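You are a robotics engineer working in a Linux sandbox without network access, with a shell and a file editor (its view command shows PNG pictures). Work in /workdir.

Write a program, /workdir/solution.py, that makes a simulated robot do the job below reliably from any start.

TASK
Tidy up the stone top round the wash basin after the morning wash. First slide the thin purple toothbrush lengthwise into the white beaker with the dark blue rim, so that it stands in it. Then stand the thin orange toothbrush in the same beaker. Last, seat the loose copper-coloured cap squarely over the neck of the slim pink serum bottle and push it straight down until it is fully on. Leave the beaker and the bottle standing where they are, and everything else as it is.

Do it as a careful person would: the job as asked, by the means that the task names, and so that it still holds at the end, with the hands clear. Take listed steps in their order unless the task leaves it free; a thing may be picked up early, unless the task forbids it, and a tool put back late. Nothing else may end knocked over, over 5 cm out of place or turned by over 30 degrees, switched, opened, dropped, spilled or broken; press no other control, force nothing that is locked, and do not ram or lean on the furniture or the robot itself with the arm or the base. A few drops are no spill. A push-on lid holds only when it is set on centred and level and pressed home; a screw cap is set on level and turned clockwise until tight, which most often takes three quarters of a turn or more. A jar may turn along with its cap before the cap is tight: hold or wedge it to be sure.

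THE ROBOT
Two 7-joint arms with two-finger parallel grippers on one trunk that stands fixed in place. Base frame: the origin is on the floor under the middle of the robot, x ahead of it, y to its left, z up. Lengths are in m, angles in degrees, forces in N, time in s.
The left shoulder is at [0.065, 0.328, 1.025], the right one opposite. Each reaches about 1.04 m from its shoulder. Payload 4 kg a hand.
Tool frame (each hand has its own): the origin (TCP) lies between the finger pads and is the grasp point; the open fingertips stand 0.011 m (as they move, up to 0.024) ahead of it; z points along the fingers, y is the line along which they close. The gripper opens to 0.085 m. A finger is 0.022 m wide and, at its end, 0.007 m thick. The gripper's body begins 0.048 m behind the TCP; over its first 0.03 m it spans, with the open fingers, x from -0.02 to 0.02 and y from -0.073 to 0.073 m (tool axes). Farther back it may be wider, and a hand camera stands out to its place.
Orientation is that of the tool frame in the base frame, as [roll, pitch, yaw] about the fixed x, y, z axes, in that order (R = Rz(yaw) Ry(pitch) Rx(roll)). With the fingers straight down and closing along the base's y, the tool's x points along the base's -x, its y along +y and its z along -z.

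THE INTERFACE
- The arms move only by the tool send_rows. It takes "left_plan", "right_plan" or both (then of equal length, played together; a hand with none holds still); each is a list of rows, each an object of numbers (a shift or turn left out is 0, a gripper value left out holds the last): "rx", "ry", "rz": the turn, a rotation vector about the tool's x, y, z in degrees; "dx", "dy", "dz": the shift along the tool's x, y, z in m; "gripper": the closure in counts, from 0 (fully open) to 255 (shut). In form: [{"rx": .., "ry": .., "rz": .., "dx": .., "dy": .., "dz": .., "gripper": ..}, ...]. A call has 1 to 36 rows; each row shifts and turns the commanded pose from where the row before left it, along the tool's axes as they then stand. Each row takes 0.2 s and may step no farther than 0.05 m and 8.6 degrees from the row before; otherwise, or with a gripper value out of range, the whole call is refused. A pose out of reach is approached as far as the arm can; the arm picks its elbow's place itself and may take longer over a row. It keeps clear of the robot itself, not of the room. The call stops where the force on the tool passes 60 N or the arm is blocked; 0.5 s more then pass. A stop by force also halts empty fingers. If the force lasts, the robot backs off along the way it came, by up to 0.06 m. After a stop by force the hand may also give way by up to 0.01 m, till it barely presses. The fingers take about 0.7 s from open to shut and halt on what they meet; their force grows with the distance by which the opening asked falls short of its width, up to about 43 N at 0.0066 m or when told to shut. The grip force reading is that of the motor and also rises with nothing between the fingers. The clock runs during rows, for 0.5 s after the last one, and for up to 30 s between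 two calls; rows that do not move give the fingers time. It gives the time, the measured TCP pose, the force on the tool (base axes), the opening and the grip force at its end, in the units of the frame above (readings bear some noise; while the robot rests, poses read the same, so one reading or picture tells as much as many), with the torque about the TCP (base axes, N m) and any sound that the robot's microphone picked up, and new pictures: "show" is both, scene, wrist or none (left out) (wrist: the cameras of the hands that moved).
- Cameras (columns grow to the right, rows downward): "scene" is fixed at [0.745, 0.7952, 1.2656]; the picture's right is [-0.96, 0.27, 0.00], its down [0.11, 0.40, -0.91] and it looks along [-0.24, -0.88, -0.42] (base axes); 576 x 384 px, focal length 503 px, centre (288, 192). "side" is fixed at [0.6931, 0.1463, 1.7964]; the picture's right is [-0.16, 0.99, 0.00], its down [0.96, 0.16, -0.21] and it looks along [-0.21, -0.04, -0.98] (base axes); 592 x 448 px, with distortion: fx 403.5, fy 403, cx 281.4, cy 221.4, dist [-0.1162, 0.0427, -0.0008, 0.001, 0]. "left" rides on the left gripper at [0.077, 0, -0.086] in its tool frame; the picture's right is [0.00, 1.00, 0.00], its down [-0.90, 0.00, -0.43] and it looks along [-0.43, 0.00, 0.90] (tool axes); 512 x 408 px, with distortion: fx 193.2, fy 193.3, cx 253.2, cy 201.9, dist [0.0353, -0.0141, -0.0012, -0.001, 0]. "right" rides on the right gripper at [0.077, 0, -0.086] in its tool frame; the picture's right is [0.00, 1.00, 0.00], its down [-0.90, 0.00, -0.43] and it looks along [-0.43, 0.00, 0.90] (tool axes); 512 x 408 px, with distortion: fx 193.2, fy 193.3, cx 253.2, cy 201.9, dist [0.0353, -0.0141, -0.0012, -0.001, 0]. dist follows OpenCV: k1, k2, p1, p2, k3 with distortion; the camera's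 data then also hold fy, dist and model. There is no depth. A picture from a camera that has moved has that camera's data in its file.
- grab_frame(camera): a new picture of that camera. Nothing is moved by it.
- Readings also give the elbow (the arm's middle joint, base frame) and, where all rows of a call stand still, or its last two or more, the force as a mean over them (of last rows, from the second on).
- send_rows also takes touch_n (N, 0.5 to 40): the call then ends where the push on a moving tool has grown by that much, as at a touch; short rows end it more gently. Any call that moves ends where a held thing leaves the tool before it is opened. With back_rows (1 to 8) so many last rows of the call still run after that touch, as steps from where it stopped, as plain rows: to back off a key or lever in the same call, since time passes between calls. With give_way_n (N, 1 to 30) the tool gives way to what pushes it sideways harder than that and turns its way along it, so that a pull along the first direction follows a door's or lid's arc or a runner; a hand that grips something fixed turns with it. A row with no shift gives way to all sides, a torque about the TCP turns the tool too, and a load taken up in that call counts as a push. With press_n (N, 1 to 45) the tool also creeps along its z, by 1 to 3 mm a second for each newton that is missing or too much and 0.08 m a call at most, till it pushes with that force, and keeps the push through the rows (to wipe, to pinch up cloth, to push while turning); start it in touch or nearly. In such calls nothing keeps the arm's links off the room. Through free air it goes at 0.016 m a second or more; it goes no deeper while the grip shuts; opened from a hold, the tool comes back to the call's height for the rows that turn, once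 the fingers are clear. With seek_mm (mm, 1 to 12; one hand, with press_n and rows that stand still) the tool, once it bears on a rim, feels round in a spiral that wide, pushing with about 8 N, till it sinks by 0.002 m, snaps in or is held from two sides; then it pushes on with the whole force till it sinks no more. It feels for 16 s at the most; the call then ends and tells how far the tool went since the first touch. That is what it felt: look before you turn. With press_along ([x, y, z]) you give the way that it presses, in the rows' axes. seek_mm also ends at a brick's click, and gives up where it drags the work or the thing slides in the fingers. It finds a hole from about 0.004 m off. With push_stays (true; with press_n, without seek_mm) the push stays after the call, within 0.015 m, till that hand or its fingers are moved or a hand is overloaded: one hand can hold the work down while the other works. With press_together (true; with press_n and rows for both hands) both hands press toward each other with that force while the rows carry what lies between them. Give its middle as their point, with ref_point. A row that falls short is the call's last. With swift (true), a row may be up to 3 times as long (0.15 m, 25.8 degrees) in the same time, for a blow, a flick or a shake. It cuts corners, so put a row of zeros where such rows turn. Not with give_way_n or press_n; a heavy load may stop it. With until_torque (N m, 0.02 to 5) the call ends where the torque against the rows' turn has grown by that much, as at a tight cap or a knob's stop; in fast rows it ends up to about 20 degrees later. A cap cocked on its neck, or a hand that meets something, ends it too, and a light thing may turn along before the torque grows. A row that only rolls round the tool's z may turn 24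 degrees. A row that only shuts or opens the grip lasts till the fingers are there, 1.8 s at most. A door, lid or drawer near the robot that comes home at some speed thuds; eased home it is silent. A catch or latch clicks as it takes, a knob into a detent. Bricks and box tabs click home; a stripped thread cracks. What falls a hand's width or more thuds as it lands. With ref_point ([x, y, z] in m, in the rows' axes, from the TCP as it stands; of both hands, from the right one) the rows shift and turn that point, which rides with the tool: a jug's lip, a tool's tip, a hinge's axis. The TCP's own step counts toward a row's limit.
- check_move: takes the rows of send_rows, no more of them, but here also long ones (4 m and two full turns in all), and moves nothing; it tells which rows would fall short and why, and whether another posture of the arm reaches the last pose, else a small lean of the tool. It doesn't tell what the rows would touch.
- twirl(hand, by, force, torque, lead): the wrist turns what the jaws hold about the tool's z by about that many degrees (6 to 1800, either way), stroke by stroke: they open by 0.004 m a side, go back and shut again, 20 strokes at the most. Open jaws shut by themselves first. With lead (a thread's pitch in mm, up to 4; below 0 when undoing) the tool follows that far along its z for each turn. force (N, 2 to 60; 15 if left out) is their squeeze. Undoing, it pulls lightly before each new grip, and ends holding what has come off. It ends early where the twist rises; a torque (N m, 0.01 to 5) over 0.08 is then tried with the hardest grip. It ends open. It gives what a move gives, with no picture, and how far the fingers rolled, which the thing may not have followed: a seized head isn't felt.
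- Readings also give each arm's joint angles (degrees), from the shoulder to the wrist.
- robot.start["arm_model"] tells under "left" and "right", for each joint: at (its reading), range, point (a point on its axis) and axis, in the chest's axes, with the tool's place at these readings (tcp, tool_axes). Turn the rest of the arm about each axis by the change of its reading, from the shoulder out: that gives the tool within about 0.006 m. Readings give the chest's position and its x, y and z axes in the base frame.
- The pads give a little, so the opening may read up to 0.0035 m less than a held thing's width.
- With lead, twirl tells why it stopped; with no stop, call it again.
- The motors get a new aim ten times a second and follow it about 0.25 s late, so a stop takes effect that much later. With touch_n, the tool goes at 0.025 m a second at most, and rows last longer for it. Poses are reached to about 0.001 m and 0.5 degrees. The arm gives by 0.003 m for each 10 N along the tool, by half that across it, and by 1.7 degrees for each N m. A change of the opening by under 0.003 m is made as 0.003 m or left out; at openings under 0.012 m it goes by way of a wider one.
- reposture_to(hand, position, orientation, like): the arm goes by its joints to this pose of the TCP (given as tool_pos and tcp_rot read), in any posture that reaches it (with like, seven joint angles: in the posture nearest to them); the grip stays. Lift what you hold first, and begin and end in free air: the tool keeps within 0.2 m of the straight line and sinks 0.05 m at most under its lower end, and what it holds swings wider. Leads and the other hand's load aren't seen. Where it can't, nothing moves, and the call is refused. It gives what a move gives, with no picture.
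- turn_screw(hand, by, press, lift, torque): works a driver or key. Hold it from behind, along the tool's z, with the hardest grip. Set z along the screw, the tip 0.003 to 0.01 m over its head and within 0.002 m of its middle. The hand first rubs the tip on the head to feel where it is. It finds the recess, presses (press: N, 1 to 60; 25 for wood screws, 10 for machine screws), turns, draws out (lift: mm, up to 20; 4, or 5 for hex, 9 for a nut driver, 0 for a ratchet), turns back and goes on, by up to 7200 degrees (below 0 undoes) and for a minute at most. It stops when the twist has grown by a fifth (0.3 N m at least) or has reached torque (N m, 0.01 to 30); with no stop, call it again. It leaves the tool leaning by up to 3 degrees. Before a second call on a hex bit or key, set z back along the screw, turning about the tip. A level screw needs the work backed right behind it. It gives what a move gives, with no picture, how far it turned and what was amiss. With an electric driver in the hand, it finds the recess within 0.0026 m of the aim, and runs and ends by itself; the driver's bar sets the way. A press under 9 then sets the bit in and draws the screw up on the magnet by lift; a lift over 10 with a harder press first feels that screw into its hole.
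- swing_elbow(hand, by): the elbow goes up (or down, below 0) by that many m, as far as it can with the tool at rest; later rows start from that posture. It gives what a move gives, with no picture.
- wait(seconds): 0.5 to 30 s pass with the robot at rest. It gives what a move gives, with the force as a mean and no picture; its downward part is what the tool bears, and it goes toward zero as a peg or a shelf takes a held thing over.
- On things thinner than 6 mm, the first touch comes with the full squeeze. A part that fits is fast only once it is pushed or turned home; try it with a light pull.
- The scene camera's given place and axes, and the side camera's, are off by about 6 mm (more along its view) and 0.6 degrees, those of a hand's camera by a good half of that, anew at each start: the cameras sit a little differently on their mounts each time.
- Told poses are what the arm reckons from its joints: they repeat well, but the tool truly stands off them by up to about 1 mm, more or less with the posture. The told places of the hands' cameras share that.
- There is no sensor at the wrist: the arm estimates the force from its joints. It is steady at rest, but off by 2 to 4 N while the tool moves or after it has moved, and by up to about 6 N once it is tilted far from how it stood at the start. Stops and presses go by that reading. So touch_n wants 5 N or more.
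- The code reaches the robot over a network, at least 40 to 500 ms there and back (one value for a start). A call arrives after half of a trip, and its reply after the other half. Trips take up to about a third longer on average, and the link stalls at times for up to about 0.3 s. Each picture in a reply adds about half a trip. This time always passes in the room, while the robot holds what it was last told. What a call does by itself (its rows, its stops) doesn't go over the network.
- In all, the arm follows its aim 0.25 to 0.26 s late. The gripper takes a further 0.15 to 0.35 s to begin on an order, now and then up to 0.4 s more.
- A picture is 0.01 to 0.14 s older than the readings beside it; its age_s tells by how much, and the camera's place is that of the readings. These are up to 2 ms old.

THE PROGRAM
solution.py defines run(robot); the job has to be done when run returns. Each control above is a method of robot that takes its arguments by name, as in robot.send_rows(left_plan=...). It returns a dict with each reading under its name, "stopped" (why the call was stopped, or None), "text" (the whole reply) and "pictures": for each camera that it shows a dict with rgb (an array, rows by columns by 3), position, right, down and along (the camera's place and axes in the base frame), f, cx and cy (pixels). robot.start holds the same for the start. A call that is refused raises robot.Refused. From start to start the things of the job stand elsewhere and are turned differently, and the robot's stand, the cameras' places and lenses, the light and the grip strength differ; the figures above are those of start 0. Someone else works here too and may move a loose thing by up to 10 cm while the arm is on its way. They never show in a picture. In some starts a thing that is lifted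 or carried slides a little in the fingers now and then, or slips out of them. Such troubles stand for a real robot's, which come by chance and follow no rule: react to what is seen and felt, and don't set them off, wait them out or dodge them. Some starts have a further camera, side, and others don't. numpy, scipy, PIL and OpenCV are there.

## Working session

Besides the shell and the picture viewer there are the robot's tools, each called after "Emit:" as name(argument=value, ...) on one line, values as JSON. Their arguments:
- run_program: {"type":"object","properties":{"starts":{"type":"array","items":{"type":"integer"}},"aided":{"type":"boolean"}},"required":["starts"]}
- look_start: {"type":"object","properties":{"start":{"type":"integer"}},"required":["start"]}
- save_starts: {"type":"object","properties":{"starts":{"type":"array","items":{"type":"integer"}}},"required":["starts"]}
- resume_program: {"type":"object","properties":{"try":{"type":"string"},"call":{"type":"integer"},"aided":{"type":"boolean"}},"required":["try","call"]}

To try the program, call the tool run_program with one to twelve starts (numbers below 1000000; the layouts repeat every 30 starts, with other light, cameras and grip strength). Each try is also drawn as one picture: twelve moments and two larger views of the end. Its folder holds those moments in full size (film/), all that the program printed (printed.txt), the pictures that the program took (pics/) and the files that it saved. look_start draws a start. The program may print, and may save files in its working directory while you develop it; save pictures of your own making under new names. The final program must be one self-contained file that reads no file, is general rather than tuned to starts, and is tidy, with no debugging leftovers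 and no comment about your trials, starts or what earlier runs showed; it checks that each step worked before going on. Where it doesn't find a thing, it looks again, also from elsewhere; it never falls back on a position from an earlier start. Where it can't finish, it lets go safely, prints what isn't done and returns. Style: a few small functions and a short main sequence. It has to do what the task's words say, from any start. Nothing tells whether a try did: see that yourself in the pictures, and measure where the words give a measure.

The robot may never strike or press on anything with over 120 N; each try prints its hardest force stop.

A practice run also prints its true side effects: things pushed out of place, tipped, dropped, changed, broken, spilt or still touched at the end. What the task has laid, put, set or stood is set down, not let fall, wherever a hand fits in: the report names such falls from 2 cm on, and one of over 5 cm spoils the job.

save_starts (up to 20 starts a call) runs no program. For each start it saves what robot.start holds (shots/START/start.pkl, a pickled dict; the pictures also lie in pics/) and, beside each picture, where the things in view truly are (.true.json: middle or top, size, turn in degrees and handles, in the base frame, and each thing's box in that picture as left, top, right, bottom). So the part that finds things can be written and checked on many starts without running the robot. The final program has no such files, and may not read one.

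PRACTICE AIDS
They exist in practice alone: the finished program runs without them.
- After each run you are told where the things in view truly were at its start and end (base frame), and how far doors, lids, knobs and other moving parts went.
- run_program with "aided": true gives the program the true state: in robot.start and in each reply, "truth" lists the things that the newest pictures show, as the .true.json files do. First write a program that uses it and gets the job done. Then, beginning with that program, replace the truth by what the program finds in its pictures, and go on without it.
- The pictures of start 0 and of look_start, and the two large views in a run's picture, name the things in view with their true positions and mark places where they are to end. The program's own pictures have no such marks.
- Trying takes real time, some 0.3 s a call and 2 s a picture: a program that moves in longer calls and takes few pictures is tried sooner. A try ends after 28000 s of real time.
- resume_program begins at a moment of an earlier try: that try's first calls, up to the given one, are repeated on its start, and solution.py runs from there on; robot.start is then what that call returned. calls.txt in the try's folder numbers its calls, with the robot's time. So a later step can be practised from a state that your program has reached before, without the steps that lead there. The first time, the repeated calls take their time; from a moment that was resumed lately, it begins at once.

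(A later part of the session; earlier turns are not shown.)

```bash
cd /workdir; ls -la src tmp/src_v2; cat build.sh
```

```text
src:
total 64
drwxr-xr-x 2 agent agent  4096 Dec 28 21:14 .
drwxr-xr-x 9 agent agent  4096 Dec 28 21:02 ..
-rw-r--r-- 1 agent agent  8161 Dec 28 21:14 a_base.py
-rw-r--r-- 1 agent agent  7088 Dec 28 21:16 b_see.py
-rw-r--r-- 1 agent agent  8389 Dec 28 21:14 b_things.py
-rw-r--r-- 1 agent agent  6654 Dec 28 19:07 c_plan.py
-rw-r--r-- 1 agent agent  6162 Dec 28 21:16 d_arm.py
-rw-r--r-- 1 agent agent 10188 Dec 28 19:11 e_job.py

tmp/src_v2:
total 68
drwxr-xr-x 2 agent agent  4096 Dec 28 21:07 .
drwxr-xr-x 4 agent agent  4096 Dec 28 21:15 ..
-rw-r--r-- 1 agent agent  8141 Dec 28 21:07 a_base.py
-rw-r--r-- 1 agent agent  6371 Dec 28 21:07 b_see.py
-rw-r--r-- 1 agent agent  6720 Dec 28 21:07 b_things.py
-rw-r--r-- 1 agent agent  6654 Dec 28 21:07 c_plan.py
-rw-r--r-- 1 agent agent  6076 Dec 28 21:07 d_arm.py
-rw-r--r-- 1 agent agent 10188 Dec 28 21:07 e_job.py
-rw-r--r-- 1 agent agent  2201 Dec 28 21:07 spy.py
-rw-r--r-- 1 agent agent  1778 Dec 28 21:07 spy_run.py
#!/bin/sh
# usage: build.sh [aided|spy|final]
cd /workdir
case "$1" in
 aided) cat src/a_base.py src/b_see.py src/c_plan.py src/d_arm.py spy.py aided_main.py > solution.py;;
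 spy) cat src/*.py spy.py spy_run.py > solution.py;;
 *) cat src/*.py > solution.py;;
esac
python3 -m py_compile solution.py && wc -l solution.py
```

```bash
cd /workdir; cat src/a_base.py src/b_see.py
```

```text
"""Stand two toothbrushes in the beaker, then push the cap onto the serum bottle.

A pose is a 4x4 matrix in the base frame; most helpers also take stacks of them.
A brush's frame starts at its tail, with x towards its head.
"""
from itertools import product

import cv2
import numpy as np
from scipy.interpolate import interp1d
from scipy.ndimage import map_coordinates
from scipy.spatial.transform import Rotation, Slerp

# Sizes of the things, in m.
COUNTER, BASIN_DEPTH = 0.804, 0.158
BRUSH_LENGTH, HANDLE_LENGTH, HANDLE_RADIUS = 0.18, 0.153, 0.0055
BEAKER_RADIUS, BEAKER_HEIGHT, BEAKER_FLOOR = 0.049, 0.105, 0.004
BOTTLE_RADIUS, BOTTLE_HEIGHT, SHOULDER_HEIGHT = 0.022, 0.135, 0.105
CAP_RADIUS, CAP_HEIGHT = 0.022, 0.055
ROUND = {"beaker": (BEAKER_RADIUS, BEAKER_HEIGHT), "bottle": (BOTTLE_RADIUS, BOTTLE_HEIGHT), "cap": (CAP_RADIUS, CAP_HEIGHT)}
BRUSHES = ("purple", "orange")

# The robot.
SIDES = {"left": 1, "right": -1}
UPPER_ARM, FOREARM, HAND = 0.4208, 0.3144, 0.3095
FINGERTIP = 0.024
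UP = np.array([0.0, 0.0, 1.0])
HOVER = 0.07 * UP


class Setback(Exception):
    """A step did not work out and may be tried again."""


# ---------------------------------------------------------------- geometry

def norm(v):
    return np.linalg.norm(v, axis=-1)


def unit(v):
    return v / norm(v)[..., None]


def heading(degrees):
    a = np.radians(degrees)
    return np.stack([np.cos(a), np.sin(a), 0 * a], -1)


def bearing(v):
    return np.degrees(np.arctan2(v[..., 1], v[..., 0]))


def at_height(point, z):
    return np.asarray(point)[..., :3] * [1, 1, 0] + UP * z


def pose(position=(0, 0, 0), axes="z", angles=0):
    """Pose from a position and Euler angles in degrees; both may be stacks."""
    return join(position, Rotation.from_euler(axes, angles, degrees=True).as_matrix())


def join(position, rotation):
    position = np.asarray(position, float)
    T = np.zeros(np.broadcast_shapes(position.shape[:-1], rotation.shape[:-2]) + (4, 4))
    T[..., :3, :3], T[..., :3, 3], T[..., 3, 3] = rotation, position, 1
    return T


def origin(T):
    return T[..., :3, 3]


def shifted(T, by):
    return join(origin(T) + by, T[..., :3, :3])


def apply(T, points):
    return np.asarray(points) @ np.swapaxes(T[..., :3, :3], -1, -2) + origin(T)[..., None, :]


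def gap(A, B):
    """Distance and angle between two poses."""
    turn = Rotation.from_matrix(A[:3, :3].T @ B[:3, :3])
    return norm(origin(A) - origin(B)), np.degrees(turn.magnitude())


def pointing(position, yaw, tilt):
    """Tool pose with the camera towards yaw and the fingers tilted that way from straight down."""
    yaw, tilt = np.broadcast_arrays(yaw, tilt)
    return pose(position, "ZYX", np.stack([yaw, -tilt, 0 * yaw + 180], -1))


def brush_pose(tail, axis):
    axis = unit(axis)
    return pose(tail, "ZY", np.stack([bearing(axis), -np.degrees(np.arcsin(axis[..., 2]))], -1))


def along_brush(brush, distances):
    return apply(brush, np.outer(distances, [1, 0, 0]))


def excess(value, limit):
    return np.maximum(value - limit, 0)


# ---------------------------------------------------------------- reach and clearance

def shoulder(side):
    return np.array([0.06, 0.33 * SIDES[side], 1.025])


def posture(side, T):
    """Joint angles with the elbow up, and the distance from shoulder to wrist."""
    wrist = origin(T) - HAND * T[..., :3, 2] - shoulder(side)
    span = norm(wrist)
    bend = np.arccos(np.clip((span**2 - UPPER_ARM**2 - FOREARM**2) / (2 * UPPER_ARM * FOREARM), -1, 1))
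    lean = np.arccos(wrist[..., 2] / span) - np.arctan2(FOREARM * np.sin(bend), UPPER_ARM + FOREARM * np.cos(bend))
    swing = np.radians(bearing(wrist))
    forearm = Rotation.from_euler("ZY", np.stack([swing, lean + bend], -1).reshape(-1, 2)).as_matrix()
    M = np.swapaxes(forearm.reshape(span.shape + (3, 3)), -1, -2) @ T[..., :3, :3]
    roll = np.arctan2(M[..., 1, 2], M[..., 0, 2])
    flex = np.arccos(np.clip(M[..., 2, 2], -1, 1))
    spin = np.arctan2(-M[..., 2, 1], M[..., 2, 0])
    flip = np.abs(roll) > np.radians(100)
    roll, spin = (a - flip * np.sign(a) * np.pi for a in (roll, spin))
    s = -SIDES[side]
    joints = [s * swing, lean, 0 * lean, bend, -s * roll, np.where(flip, -flex, flex), -s * spin]
    return np.degrees(np.stack(joints, -1)), span


def strain(side, T):
    """Cost of a pose for the arm: near 0 when easy, 10 or more when out of reach."""
    q, span = posture(side, T)
    flex, spin = np.abs(q[..., 5]), np.abs(q[..., 6])
    soft = ((excess(span, 0.67) / 0.03) ** 2 + excess(0.36, span) / 0.05 + excess(20, flex) / 20 + excess(flex, 100) / 20
            + excess(spin, 125) / 25 + np.abs(q[..., 4]) / 200 + excess(-q[..., 1], 5) / 15)
    return soft + 10 * ((span > 0.715) | (span < 0.28) | (flex > 112) | (spin > 160))


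def hand_spheres(opening):
    """Spheres (x, y, z, radius) in the tool frame that cover the hand and its camera."""
    w = opening / 2
    half = [(x, w + 0.004, z, 0.006) for x in (-0.006, 0.006) for z in (0.012, -0.002)]
    half += [(0, w + 0.012, -0.02, 0.014), (0, 0.036 + 0.4 * w, -0.05, 0.016), (0, 0.04 + 0.3 * w, -0.072, 0.017),
             (0.006, 0.012 + 0.4 * w, -0.05, 0.015), (-0.006, 0.012 + 0.4 * w, -0.05, 0.015), (0.048, 0.024, -0.175, 0.028)]
    middle = [(0, 0, -0.095, 0.04), (-0.042, 0, -0.103, 0.025), (0.055, 0, -0.11, 0.015), (0.084, 0, -0.1, 0.024)]
    middle += [(0, 0, -z, 0.048) for z in (0.14, 0.19, 0.25, 0.31)]
    return np.array(half + [(x, -y, z, r) for x, y, z, r in half] + middle)


def clearance(T, spheres, posts):
    """Least distance of the spheres from upright posts (x, y, radius, top)."""
    centres = apply(T, spheres[:, :3])
    least = np.full(T.shape[:-2], 1.0)
    for x, y, radius, top in posts:
        aside = norm(centres[..., :2] - (x, y)) - radius
        above = centres[..., 2] - top
        apart = np.hypot(excess(aside, 0), excess(above, 0)) + np.minimum(np.maximum(aside, above), 0)
        least = np.minimum(least, (apart - spheres[:, 3]).min(-1))
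    return least


def crowding(distance):
    """Cost of passing something at this distance: 10 or more for a touch."""
    return (excess(0.025, distance) / 0.012) ** 2 + 10 * (distance < 0.002)


def reachable(side, T):
    """The poses themselves, or else with the fingers tilted outwards just so far that the arm gets there."""
    across = unit(np.cross(origin(T) - shoulder(side), UP))
    for _ in range(70):
        far = posture(side, T)[1] > 0.715
        T = join(origin(T), Rotation.from_rotvec(across * far[..., None], degrees=True).as_matrix() @ T[..., :3, :3])
    return T


def tilting(direction):
    """The shortest turn from straight down to this direction."""
    axis = np.cross(-UP, direction)
    angle = np.arctan2(norm(axis), -direction[..., 2])
    return Rotation.from_rotvec(axis * (angle / np.maximum(norm(axis), 1e-9))[..., None]).as_matrix()


def winding(side, T, joint7):
    """The tool's yaw, in the turn that goes with this angle of the last joint."""
    yaw = bearing(tilting(T[:3, 2]).T @ T[:3, 0])
    about = bearing(origin(T) - shoulder(side)) - SIDES[side] * joint7
    return about + (yaw - about + 180) % 360 - 180


def route(side, start, joint7, goal, spheres, posts):
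    """Poses along the way to a goal, no higher than it takes to pass well over the posts."""
    share = np.linspace(0, 1, 60)[:, None]
    yaw = np.linspace(winding(side, start, joint7), winding(side, goal, posture(side, goal)[0][6]), len(share))
    turns = tilting(unit(start[:3, 2] * (1 - share) + goal[:3, 2] * share)) @ pointing((0, 0, 0), yaw, 0)[:, :3, :3]
    T = join(origin(start) * (1 - share) + origin(goal) * share, turns)
    centres = apply(T, spheres[:, :3])
    lift = np.zeros(len(T))
    for x, y, radius, top in posts + [(0, 0, 9, COUNTER + 0.02)]:
        near = norm(centres[..., :2] - (x, y)) < radius + spheres[:, 3] + 0.035
        lift = np.maximum(lift, (near * (top + 0.025 + spheres[:, 3] - centres[..., 2])).max(1))
    stride = norm(origin(goal) - origin(start)) + 0.002 * gap(start, goal)[1]
    lift = (lift - stride * np.abs(share - share.T)).max(1)
    return [*reachable(side, shifted(T, lift[:, None] * UP)), goal]


# ---------------------------------------------------------------- pictures

def ramp(value, low, high):
    return np.clip((value - low) / (high - low), 0, 1)


def lookup(image, pixels):
    """Interpolated values of an image at (column, row) pairs; 0 outside."""
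    return map_coordinates(image, pixels.reshape(-1, 2).T[::-1], order=1).reshape(pixels.shape[:-1])


class View:
    """One picture with its camera, and layers that tell what each pixel looks like."""

    def __init__(self, picture):
        self.eye = np.asarray(picture["position"], float)
        self.axes = np.array([picture[name] for name in ("right", "down", "along")], float)
        self.focal = np.array([picture["f"], picture.get("fy", picture["f"])])
        self.centre = np.array([picture["cx"], picture["cy"]])
        self.dist = np.asarray(picture.get("dist", np.zeros(5)), float)
        rgb = cv2.GaussianBlur(np.float32(picture["rgb"]) / 255, (0, 0), 0.7)
        grain = np.sqrt(np.abs(cv2.cornerMinEigenVal(np.log(rgb.mean(2) + 0.06), 3)))
        grain = cv2.medianBlur(np.uint8(np.clip(grain * 2000, 0, 255)), 9) / 2000
        mean = cv2.blur(rgb, (7, 7))
        stone = (grain > 0.021) & (mean.min(2) > 0.7 * mean.max(2)) & (mean[..., 0] < 1.25 * mean[..., 2]) & (mean.mean(2) > 0.1)
        if stone.mean() > 0.03:  # the grey stone sets white balance and brightness
            rgb *= 0.35 / np.median(mean[stone], 0)
        hue, sat, value = cv2.split(cv2.cvtColor(rgb, cv2.COLOR_RGB2HSV))

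        def tint(middle, spread, least_sat, least_value):
            off = np.abs((hue - middle + 180) % 360 - 180)
            return (ramp(off, 1.3 * spread, 0.8 * spread) * ramp(sat, 0.7 * least_sat, 1.3 * least_sat)
                    * ramp(value, 0.7 * least_value, 1.3 * least_value))

        self.layers = {
            "purple": tint(272, 18, 0.22, 0.2), "orange": tint(27, 12, 0.42, 0.25),
            "pink": tint(355, 14, 0.15, 0.2),
            "light": 2 * np.log(cv2.GaussianBlur(rgb.min(2), (0, 0), 1) + 0.1),
            "copper": np.maximum(tint(22, 14, 0.28, 0.05), ramp(rgb[..., 2], 0.1, 0.05)),
            "stone": np.float32(stone),
        }

    def project(self, points):
        local = (points - self.eye) @ self.axes.T
        x, y = np.moveaxis(local[..., :2] / np.maximum(local[..., 2:], 1e-3), -1, 0)
        k1, k2, p1, p2, k3 = self.dist
        r = x * x + y * y
        gain = 1 + r * (k1 + r * (k2 + r * k3))
        bent = np.stack([x * gain + 2 * p1 * x * y + p2 * (r + 2 * x * x),
                         y * gain + 2 * p2 * x * y + p1 * (r + 2 * y * y)], -1)
        return np.where((r < 3)[..., None], bent * self.focal + self.centre, -99)

    def sample(self, layer, points):
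        return lookup(self.layers[layer], self.project(points))


def largest_patch(mask):
    count, labels, stats, _ = cv2.connectedComponentsWithStats(np.uint8(mask))
    return np.uint8(labels == 1 + stats[1:, cv2.CC_STAT_AREA].argmax()) if count > 1 else np.uint8(mask)


class Room:
    """What is known so far: the shape of the stone top and its basin, and where the things are."""

    CELL = 0.008
    CORNER = np.array([-0.3, -1.2, COUNTER])
    GRID = CORNER + CELL * np.moveaxis(np.mgrid[:190, :300, :1], 0, -1)[:, :, 0]

    def __init__(self, pictures):
        self.scene_eye = np.asarray(pictures["scene"]["position"])
        self.views = [View(shot) for shot in pictures.values()]
        self.things, self.standing, self.capped = {}, set(), False

    def map_top(self):
        """Map the speckled stone and the bowl in it. All that lies between the robot and stone is open to the arms."""
        votes = sum(view.sample("stone", self.GRID) * (unit(view.eye - self.GRID)[..., 2] > 0.4) for view in self.views)
        self.stone = largest_patch(cv2.morphologyEx(np.uint8(votes > min(1.2, 0.6 * votes.max())), cv2.MORPH_OPEN, np.ones((4, 4))))
        if not self.stone.any():
            raise Setback("the stone top is not in view")
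        border = cv2.findContours(self.stone, cv2.RETR_EXTERNAL, cv2.CHAIN_APPROX_NONE)[0][0]
        hull = cv2.fillConvexPoly(np.zeros_like(self.stone), cv2.convexHull(border), 1)
        near = np.min([norm(self.GRID - shoulder(side)) for side in SIDES], 0) < 1.02
        bowl = self.GRID[largest_patch(near * self.inset(hull - self.stone) > 0.02) > 0, :2]
        outward = norm((self.GRID[..., :2] - bowl.mean(0)) @ np.linalg.cholesky(np.linalg.inv(4 * np.cov(bowl.T))))
        self.cells = self.GRID - UP * BASIN_DEPTH * excess(1, outward**2.8)[..., None] ** (1 / 2.8)
        self.top = self.cells[near & (cv2.dilate(hull, np.ones((5, 5))) > 0)]
        self.middle = self.GRID[near & (self.stone > 0)].mean(0)
        free = np.uint8(norm(self.GRID[..., :2]) < 0.4)
        for side, point in product(SIDES, border[:, 0].tolist()):
            cv2.line(free, np.int32(self.index(shoulder(side))).tolist(), point, 1, 2)
        self.open = self.inset(free) - self.inset(1 - free)

    def index(self, points):
        return (points - self.CORNER)[..., 1::-1] / self.CELL

    def inset(self, mask):
        return cv2.distanceTransform(mask, cv2.DIST_L2, 3) * self.CELL

    def open_distance(self, points):
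        return lookup(self.open, self.index(points))

    def floor(self, points):
        return COUNTER + lookup(self.cells[..., 2] - COUNTER, self.index(points))

    def place(self, name):
        """The foot of a round thing, or the middle of a brush."""
        return along_brush(self.things[name], [BRUSH_LENGTH / 2 * (name in BRUSHES)])[0]

    def around(self, name):
        return self.cells[norm((self.cells - self.place(name))[..., :2]) < 0.14]

    def posts(self, without=()):
        """The things a hand has to keep off, as upright posts (x, y, radius, top)."""
        posts = [(*self.place(name)[:2], radius, self.place(name)[2] + height) for name, (radius, height) in ROUND.items()
                 if name in self.things and name not in without]
        for colour in self.standing:
            posts += [(x, y, 0.011, z + 0.008) for x, y, z in along_brush(self.things[colour], (0.13, 0.155, 0.18))]
        return posts

    def free_spots(self, colour):
        """Poses in which this brush would lie wholly on bare stone, and how far from its edges."""
        inset = self.inset(cv2.morphologyEx(self.stone, cv2.MORPH_CLOSE, np.ones((5, 5))))
        middles = self.GRID[::4, ::4][(inset[::4, ::4] > 0.04) & (norm(self.GRID[::4, ::4, :2]) < 0.9)]
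        axes = heading(np.arange(0, 360, 20))
        spots = brush_pose(middles[:, None] - axes * BRUSH_LENGTH / 2 + HANDLE_RADIUS * UP, axes).reshape(-1, 4, 4)
        shafts = along_brush(spots, np.linspace(0, BRUSH_LENGTH, 7))
        taken = [along_brush(thing, np.array([0, 0.09, 0.18]) * (name in BRUSHES))
                 for name, thing in self.things.items() if name != colour]
        apart = norm((shafts[:, :, None] - np.concatenate(taken))[..., :2]).min((1, 2))
        margin = lookup(inset, self.index(shafts)).min(1)
        free = (margin > 0.028) & (apart > 0.08)
        return spots[free], margin[free]
```

```bash
cd /workdir; cat src/b_things.py
```

```text
# ---------------------------------------------------------------- finding things

def climb(score, start, steps, reach=2, rounds=5):
    """The numbers near the start that score best, by an ever finer grid search, and their score."""
    best = np.array(start, float)
    for k in range(rounds):
        span = np.arange(-2, 3) if k else np.arange(-reach, reach + 1)
        trials = best + np.array(list(product(*(np.unique(span * step / 2**k) for step in steps))))
        scores = score(trials)
        best = trials[scores.argmax()]
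    return best, scores.max()


def find_mount(view, tool):
    """Where in the tool frame a hand's camera truly sits, by the light strips along the open fingers."""
    edges = [(0.0468 + s * 0.0027, z, s, 0) for s in (-1, 1) for z in (-0.019, -0.012, -0.005)] + [(0.0468, -0.026, 0, -1)] * 2
    y, z, dy, dz = np.array(edges + [(-y, z, -dy, dz) for y, z, dy, dz in edges]).T
    points, outward = np.c_[0 * y + 0.011, y, z], 0.0014 * np.c_[0 * y, dy, dz]

    def score(offsets):
        inside, outside = (view.sample("light", apply(tool, points + s * outward - offsets[:, None])) for s in (-1, 1))
        return np.tanh(inside - outside).mean(-1)

    offset, quality = climb(score, np.zeros(3), [0.001] * 3, reach=17)
    return apply(np.linalg.inv(tool), [view.eye])[0] + offset * (quality > 0.7)


WAYS = heading(np.arange(0, 360, 15))


def ring(view, layer, centres, radius):
    return view.sample(layer, centres[:, None] + radius * WAYS)


def outline(view, layer, tops, radius, depth):
    """How sharply a layer ends at the outline of an upright round thing with its top at these places."""
    top = tops[:, None] + radius * WAYS
    foot = view.eye + (top - depth * UP - view.eye) * (view.eye[2] - top[..., 2:]) / (view.eye[2] - top[..., 2:] + depth)
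    edge = np.where(((top - foot) * WAYS).sum(-1, keepdims=True) > 0, top, foot)
    return np.tanh(view.sample(layer, edge - 0.003 * WAYS) - view.sample(layer, edge + 0.003 * WAYS)).mean(-1)


def beaker_match(view, feet):
    """A white lip, a dark band just under it, and a white wall under that."""
    tops = feet + BEAKER_HEIGHT * UP
    outer = ((view.eye - tops) @ WAYS.T > BEAKER_RADIUS)[..., None]
    lip = ring(view, "light", tops, 0.045)
    band = ring(view, "light", tops - 0.01 * UP, np.where(outer, 0.047, 0.0425))
    wall = ring(view, "light", tops - 0.026 * UP, np.where(outer, 0.045, 0.04))
    return np.tanh(2 * (np.minimum(lip, wall) - band)).mean(-1) + 0.6 * outline(view, "light", tops, BEAKER_RADIUS, 0.08)


def bottle_match(view, feet):
    """A pink body, and on top a pink ring round a dark hole."""
    shoulders, tops = feet + SHOULDER_HEIGHT * UP, feet + BOTTLE_HEIGHT * UP
    hole = np.tanh(ring(view, "light", tops, 0.0095) - ring(view, "light", tops, 0.0055)) * ring(view, "pink", tops, 0.0095)
    return 0.6 * outline(view, "pink", shoulders, BOTTLE_RADIUS, SHOULDER_HEIGHT) + 0.6 * hole.mean(-1)


def cap_match(view, feet):
    """A copper disc, black where it mirrors the hand."""
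    return outline(view, "copper", feet + CAP_HEIGHT * UP, CAP_RADIUS, 0.02)


MATCHES = {"beaker": beaker_match, "bottle": bottle_match, "cap": cap_match}


def find_round(name, views, places):
    """The pose of a round thing that stands at one of these places, and how well it shows."""
    places = places[places[:, 2] > COUNTER - 0.001]
    if not len(places):
        return None, 0
    places = (places[:, None] + Room.CELL / 4 * np.array(list(product((-1, 1), (-1, 1), [0])))).reshape(-1, 3)
    rough, candidates = np.max([MATCHES[name](view, places) for view in views], 0), []
    for _ in range(8):
        spot = places[rough.argmax()]
        rough[norm(places - spot) < 0.015] = -1
        candidates.append([climb(lambda feet: MATCHES[name](view, feet), spot, [0.003, 0.003, 0], reach=4) for view in views])
    foot, quality = max(max(candidates, key=lambda fits: sum(fit[1] ** 3 for fit in fits)), key=lambda fit: fit[1])
    return pose(foot), quality


def brush_match(view, colour, brushes):
    """How well a picture shows a coloured handle and a white head in these poses."""
    distances = np.arange(-0.018, BRUSH_LENGTH, 0.004)
    points = along_brush(brushes, distances)
    sight = points - view.eye
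    across = unit(np.cross(brushes[..., None, :3, 0], sight))
    flank = across * (0.008 + 2 * norm(sight) / view.focal[0])[..., None]

    def ridge(layer):
        inside = view.sample(layer, points + 0.002 * across) + view.sample(layer, points - 0.002 * across)
        return (inside - view.sample(layer, points + flank) - view.sample(layer, points - flank)) / 2

    def mean(values, start, end):
        return values[..., (distances > start) & (distances < end)].mean(-1)

    tinted, light = ridge(colour), np.tanh(ridge("light"))
    head = mean(light - 2 * excess(tinted, 0), HANDLE_LENGTH, 1) * mean(excess(tinted, 0), HANDLE_LENGTH - 0.02, HANDLE_LENGTH)
    return mean(tinted, 0, HANDLE_LENGTH) - 0.15 * mean(excess(tinted, 0), -1, 0) + 0.6 * head


def lying_poses(numbers, room):
    """Poses of a brush on the stone or in the basin, from its handle's middle (x, y) and its bearing."""
    middle, axis = at_height(numbers, 0), heading(numbers[..., 2])
    ends = middle + np.multiply.outer([-HANDLE_LENGTH / 2, BRUSH_LENGTH - HANDLE_LENGTH / 2], axis)
    tail, head = ends + UP * (HANDLE_RADIUS + np.where(room.floor(middle) < COUNTER - 0.05, room.floor(ends), COUNTER))[..., None]
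    return brush_pose(tail, head - tail)


def find_lying(colour, views, room, places):
    """The pose in which a brush lies with its handle's middle at one of these places, and how well it shows."""
    seen = 0
    for view in views:
        fine = [view.sample(colour, room.cells + room.CELL / 4 * np.array([x, y, 2])) for x in (-1, 1) for y in (-1, 1)]
        seen = seen + cv2.dilate(np.max(fine, 0), np.ones((2, 2)))
    places = places[lookup(seen, room.index(places)) > 0.2]
    if not len(places):
        return None, 0
    angles = np.arange(0, 180, 6)
    line = places[:, None, None] + heading(angles)[:, None] * np.linspace(-0.07, 0.07, 12)[:, None]
    middle, left, right = (lookup(seen, room.index(line + k * heading(angles + 90)[:, None])) for k in (0, 0.028, -0.028))
    scores = np.sqrt(excess(middle, np.maximum(left, right))).sum(-1)
    place, angle = np.unravel_index(scores.argmax(), scores.shape)
    fits = [[climb(lambda numbers: brush_match(view, colour, lying_poses(numbers, room)),
                   [*places[place, :2], angles[angle] + flip], [0.008, 0.008, 4], rounds=4)
             for view in views] for flip in (0, 180)]
    numbers, quality = max(max(fits, key=lambda way: sum(fit[1] for fit in way)), key=lambda fit: fit[1])
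    return lying_poses(numbers, room), quality


def find_standing(colour, view, room):
    """The pose in which a brush stands in the beaker, tail at the wall and leaning on the rim; None if it does not."""
    def poses(angles):
        tail = 0.033 * heading(angles[..., 0] + angles[..., 1]) + 0.009 * UP
        return brush_pose(room.place("beaker") + tail, 0.035 * heading(angles[..., 0]) + BEAKER_HEIGHT * UP - tail)

    angles, quality = climb(lambda angles: brush_match(view, colour, poses(angles)), [0, 180], [4, 2.5], reach=45, rounds=3)
    return poses(angles) if quality > 0.6 else None


def find_turn(colour, view, tool, grip):
    """By how many degrees a held brush has turned between the pads, or None if it does not show."""
    def score(numbers):
        poses = tool @ pose(numbers * [1, 0, 0] + numbers[:, [1]] * UP) @ np.linalg.inv(turned_grip(grip, numbers[:, 2]))
        return brush_match(view, colour, poses)

    numbers, quality = climb(score, np.zeros(3), [0.004, 0.004, 4], reach=7)
    return numbers[2] if quality > 0.55 else None


def turned_grip(grip, degrees):
    """The grip after the brush has turned about the line between the pads."""
    pads = (FINGERTIP - HANDLE_RADIUS) * UP
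    return grip @ pose(pads, "y", degrees) @ pose(-pads)


def locate(name, views, room, places):
    """Find a thing at one of these places and note it in the room; tell whether it was found."""
    found, quality = find_lying(name, views, room, places) if name in BRUSHES else find_round(name, views, places)
    if quality > (0.5 if name in BRUSHES else 0.38):
        room.things[name] = found
        return True
    return False
```

```bash
cd /workdir; cat src/c_plan.py src/d_arm.py
```

```text
# ---------------------------------------------------------------- planning

def brush_grips():
    """Ways to hold a lying brush, as tool poses in its frame, and the cost of each."""
    along, lean, roll, flip = np.array(list(product(
        (0.05, 0.075, 0.1, 0.122, 0.134), (-30, -15, 0, 15, 30), (-20, -10, 0, 10, 20), (0, 180)))).T
    grips = pose(axes="XYZ", angles=np.stack([roll + 180, lean, flip], -1))
    corners = apply(grips, list(product((-0.011, 0.011), (-0.012, 0.012), [FINGERTIP])))
    shift = np.outer(along, [1, 0, 0]) - at_height(grips[:, :3, 2] * (FINGERTIP - HANDLE_RADIUS), 0)
    shift[:, 2] = 0.0005 - HANDLE_RADIUS - corners[..., 2].min(-1)
    cost = (lean / 25) ** 2 + (roll / 11) ** 2 + np.abs(along - 0.11) * 10
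    return shifted(grips, shift), cost, along > 0.12


GRIPS, GRIP_COST, GRIP_NEAR_HEAD = brush_grips()
BRUSH_OPENING, CAP_OPENING, CAP_GRIP_HEIGHT = 0.038, 0.066, 0.043


def table_cost(side, T, opening, room, without=()):
    """Cost of coming straight down to the poses T on the counter."""
    spheres = hand_spheres(opening)
    bulky = spheres[spheres[:, 2] < -0.04]
    centres = apply(T, bulky[:, :3])
    floor = (centres[..., 2] - bulky[:, 3]).min(-1) - origin(T)[..., 2] + FINGERTIP
    unseen = excess(bulky[:, 3] + 0.02, room.open_distance(centres)).max(-1)
    return (np.maximum(strain(side, T), strain(side, shifted(T, HOVER))) + crowding(floor)
            + crowding(clearance(T, spheres, room.posts(without))) + (unseen / 0.025) ** 2)


def lying_cost(side, T, room):
    """Cost of the poses T at a lying brush; the wrist keeps well off walls and what hangs on them."""
    wrist = origin(T) - HAND * T[..., :3, 2]
    return table_cost(side, T, BRUSH_OPENING, room) + (excess(0.15, room.open_distance(wrist)) / 0.035) ** 2


def standing_poses(room):
    """Ways for a brush to stand in the beaker, leaning a little, and the cost of each."""
    way, aside = np.array(list(product(range(0, 360, 15), (-0.02, 0, 0.02)))).T
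    beaker = room.place("beaker")
    tails = beaker + BEAKER_FLOOR * UP - 0.013 * heading(way) + aside[:, None] * heading(way + 90)
    stands = brush_pose(tails, UP + 0.27 * heading(way))
    cost = 100 * np.abs(aside) * (not room.standing)
    cost += sum(excess(0.13, norm(beaker + 0.07 * heading(way) - room.place(name))) * 30 for name in ("bottle", "cap"))
    shaft = np.linspace(0, BRUSH_LENGTH, 40)
    for other in room.standing:
        apart = norm(along_brush(stands, shaft)[:, :, None] - along_brush(room.things[other], shaft)).min((1, 2))
        cost += (excess(0.022, apart) / 0.003) ** 2
    return stands, cost


def withdrawn(T):
    """The tool drawn back level from a brush that it has let go."""
    return shifted(T, -0.045 * unit(at_height(T[..., :3, 2], 0) + 1e-9))


def plan_insertion(side, grips, room):
    """For each grip the best pose of the brush in the beaker, and its cost."""
    stands, cost = standing_poses(room)
    spins = pose(axes="x", angles=np.arange(0, 360, 15))
    stands, cost = (stands[:, None] @ spins).reshape(-1, 4, 4), np.repeat(cost, len(spins))
    T = stands @ grips[:, None]
    outward = unit(at_height(room.place("beaker") - shoulder(side), 0))
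    face_on = np.abs(T[..., :3, 1] @ unit(room.place("beaker") + 0.2 * UP - room.scene_eye))
    cost = (cost + np.maximum(strain(side, T), strain(side, shifted(T, 0.15 * stands[:, :3, 0])))
            + 3 * excess(0.8, T[..., :3, 2] @ outward) + 10 * excess(T[..., 2, 2], -0.1) + 5 * excess(0.5, face_on)
            + 4 * excess(np.abs(T[..., 2, 1]), 0.1))
    fair = cost < np.minimum(cost.min(1, keepdims=True) + 5, 10)
    cost[~fair] += 10
    passed = np.stack([T[fair], withdrawn(T[fair])])
    cost[fair] += crowding(0.008 + clearance(passed, hand_spheres(BRUSH_OPENING), room.posts()).min(0))
    return stands[cost.argmin(1)], cost.min(1)


def plan_brush(colour, room):
    """Choose hand and grip, and a place to lay the brush first if no hand can take it straight in."""
    plain = GRIP_NEAR_HEAD & (GRIP_COST < 2.6)
    insert = {side: np.full(len(GRIPS), 20.0) for side in SIDES}
    for side in SIDES:
        insert[side][plain] = plan_insertion(side, GRIPS[plain], room)[1]
    pick = {side: GRIP_COST + lying_cost(side, room.things[colour] @ GRIPS, room) for side in SIDES}
    options = [((pick[side] + insert[side]).min(), side, GRIPS[(pick[side] + insert[side]).argmin()], None) for side in SIDES]
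    if min(option[0] for option in options) > 3:
        options += relay_options(colour, pick, insert, room)
    return cheapest(options)


def relay_options(colour, pick, insert, room):
    """Each hand's best way to lay the brush on free stone, from where it can go straight in."""
    spots, margin = room.free_spots(colour)
    if not len(spots):
        return []
    plain = GRIP_NEAR_HEAD & (GRIP_COST < 0.7)
    onward = np.min([(GRIP_COST[plain] + insert[side][plain] + lying_cost(
        side, spots[:, None] @ GRIPS[plain], room)).min(1) for side in SIDES], 0)
    onward += 2 * norm(origin(spots) - origin(room.things[colour])) + 20 * excess(0.06, margin)
    best = np.argsort(onward)[:60]
    options = []
    for side in SIDES:
        grips = np.argsort(pick[side])[:12]
        cost = pick[side][grips] + onward[best, None] + lying_cost(side, spots[best, None] @ GRIPS[grips], room)
        spot, grip = np.unravel_index(cost.argmin(), cost.shape)
        options.append((cost.min() + 2, side, GRIPS[grips[grip]], spots[best[spot]]))
    return options


def seat_options(side, tilt, room):
    """Tool poses, all round the bottle, that hold the cap on it at this tilt, and their costs."""
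    T = pointing(room.place("bottle") + (SHOULDER_HEIGHT + CAP_GRIP_HEIGHT) * UP, np.arange(0, 360, 10), tilt)
    reach = np.maximum(strain(side, T), strain(side, shifted(T, 0.05 * UP)))
    return T, reach + crowding(clearance(T, hand_spheres(CAP_OPENING), room.posts(without=("bottle", "cap"))))


def plan_cap(name, room):
    """Choose the hand, its grip on the cap and its tilt, which has to serve at the bottle too."""
    options = []
    for side, tilt in product(SIDES, range(-20, 66, 5)):
        grips = pointing(CAP_GRIP_HEIGHT * UP, np.arange(0, 360, 10), tilt)
        cost = table_cost(side, room.things[name] @ grips, CAP_OPENING, room, without=[name])
        total = cost.min() + seat_options(side, tilt, room)[1].min() + ((tilt - 10) / 40) ** 2
        options.append((total, side, grips[cost.argmin()], tilt))
    return cheapest(options)


def cheapest(options):
    cost, *plan = min(options, key=lambda option: option[0])
    if cost > 16:
        raise Setback("no hand gets at it")
    return plan


# ---------------------------------------------------------------- the arms

def rows_through(poses, step):
    """Rows that lead from the first pose along the others, in even steps of at most this length."""
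    poses = np.array(poses)
    effort = [max(distance / step, angle / 6, 1e-6) for distance, angle in map(gap, poses, poses[1:])]
    knots = np.r_[0, np.cumsum(effort)]
    marks = np.linspace(0, knots[-1], int(np.ceil(knots[-1])) + 1)
    T = join(interp1d(knots, origin(poses), axis=0)(marks), Slerp(knots, Rotation.from_matrix(poses[:, :3, :3]))(marks).as_matrix())
    steps = np.linalg.inv(T[:-1]) @ T[1:]
    numbers = np.c_[origin(steps), Rotation.from_matrix(steps[:, :3, :3]).as_rotvec(degrees=True)]
    return [dict(zip(("dx", "dy", "dz", "rx", "ry", "rz"), row)) for row in numbers.tolist()]


class Arm:
    """One arm with its gripper and camera."""

    def __init__(self, robot, side, room):
        self.robot, self.side, self.room, self.reply = robot, side, room, robot.start
        self.load, self.taken_at, self.heard = None, None, ""
        self.mount = find_mount(View(robot.start["pictures"][side]), self.pose)

    def read(self, name):
        return self.reply[f"{self.side}_{name}"]

    @property
    def pose(self):
        return pose(self.read("tool_pos"), "xyz", self.read("tcp_rot"))

    def spheres(self):
        hand = hand_spheres(self.read("opening"))
        return hand if self.load is None else np.r_[hand, self.load]

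    def note(self, reply):
        """Take in a reply; tell why the call was stopped, if it was."""
        self.reply, self.heard = reply, self.heard + (reply.get("heard") or "")
        if self.load is not None and (self.read("opening") < 0.004 or "left the tool" in (reply["stopped"] or "")):
            self.load = None
            raise Setback("it slipped out of the fingers")
        return reply["stopped"]

    def send(self, rows, **options):
        for first in range(0, len(rows), 36):
            if self.note(self.robot.send_rows(**{f"{self.side}_plan": rows[first:first + 36]}, **options)):
                return self.reply["stopped"]

    def move(self, *poses, step=0.025):
        """Go along these poses in straight lines."""
        stopped = self.send(rows_through([self.pose, *poses], step) + [{}, {}])
        if stopped or gap(self.pose, poses[-1])[0] > 0.015:
            raise Setback(stopped or "the arm fell short")

    def feel(self, goal, step=0.004):
        """Go slowly till the goal or till something is touched twice in one place; tell how far short that is."""
        for _ in range(4):
            start = self.pose
            if not self.send(rows_through([start, goal], step), touch_n=7) or gap(start, self.pose)[0] < 0.003:
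                break
        return gap(self.pose, goal)[0]

    def press(self, force):
        self.send([{}] * 7, press_n=force, press_along=(-self.pose[2, :3]).tolist())

    def travel(self, goal):
        """Go to a pose, over the things that stand in the way, and keep the elbow up."""
        wanted, now = posture(self.side, goal)[0], self.read("joint angles")
        if wanted[5] * now[5] < 0 or abs(wanted[4] - now[4]) > 110 or abs(now[2]) > 60:
            self.reposture(goal)
        self.move(*route(self.side, self.pose, self.read("joint angles")[6], goal, self.spheres(), self.room.posts()))
        if abs(self.read("joint angles")[2]) > 25:
            self.note(self.robot.swing_elbow(hand=self.side, by=0.2))

    def reposture(self, goal):
        """Bend the wrist the other way, by the joints, high above the things."""
        here, there = (reachable(self.side, shifted(T, UP * excess(COUNTER + 0.33, origin(T)[2]))) for T in (self.pose, goal))
        self.move(shifted(self.pose, UP * min(0.06, origin(here)[2] - origin(self.pose)[2])), here)
        try:
            self.note(self.robot.reposture_to(
                hand=self.side, position=origin(there).tolist(), like=posture(self.side, there)[0].tolist(),
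                orientation=Rotation.from_matrix(there[:3, :3]).as_euler("xyz", degrees=True).tolist()))
        except self.robot.Refused:
            pass

    def park(self):
        """Draw the hand back in front of its shoulder, turned a little towards the counter."""
        yaw = 0.4 * bearing(self.room.middle - shoulder(self.side))
        goal = pointing(at_height(shoulder(self.side) + 0.23 * heading(yaw), 1.13), yaw, 0)
        if gap(self.pose, goal)[0] > 0.04:
            self.travel(goal)

    def grip(self, opening):
        self.load = None
        self.send([{"gripper": int(np.clip(255 - opening * 2950, 0, 255))}])
        return self.read("opening")

    def set_down(self, tool):
        """Lay what is held on the counter, with the tool in this pose, and rise clear of it."""
        self.travel(shifted(tool, HOVER))
        self.move(shifted(tool, 0.4 * HOVER))
        self.feel(tool, step=0.003)
        self.grip(self.read("opening") + 0.025)
        self.move(shifted(self.pose, HOVER))

    def look(self):
        view = picture(self.robot, self.side)
        view.eye = apply(self.pose, [self.mount])[0]
        return view

    def look_at(self, target, aside=0):
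        """Go to an easy pose from which the camera sees the target ahead of the fingers, and look."""
        yaw, tilt, distance = np.array(list(product(range(-60, 61, 15), range(0, 66, 5), (0.25, 0.3)))).T
        T = pointing((0, 0, 0), bearing(target - shoulder(self.side)) + yaw, tilt)
        sight = self.mount + np.outer(distance, [-0.2, 0, 1])
        T = shifted(T, target - apply(T, sight[:, None])[:, 0])
        cost = (strain(self.side, T) + ((tilt - 15) / 30) ** 2 + ((yaw - aside) / 40) ** 2 + 10 * distance
                + crowding(clearance(T, self.spheres(), self.room.posts()) - 0.02))
        self.travel(T[cost.argmin()])
        return self.look()


def picture(robot, camera):
    return View(robot.grab_frame(camera=camera)["pictures"][camera])


def take_turn(arms, side):
    """The arm of this side, with the other one out of its way."""
    for arm in arms.values():
        if arm.side != side:
            arm.park()
    return arms[side]
```

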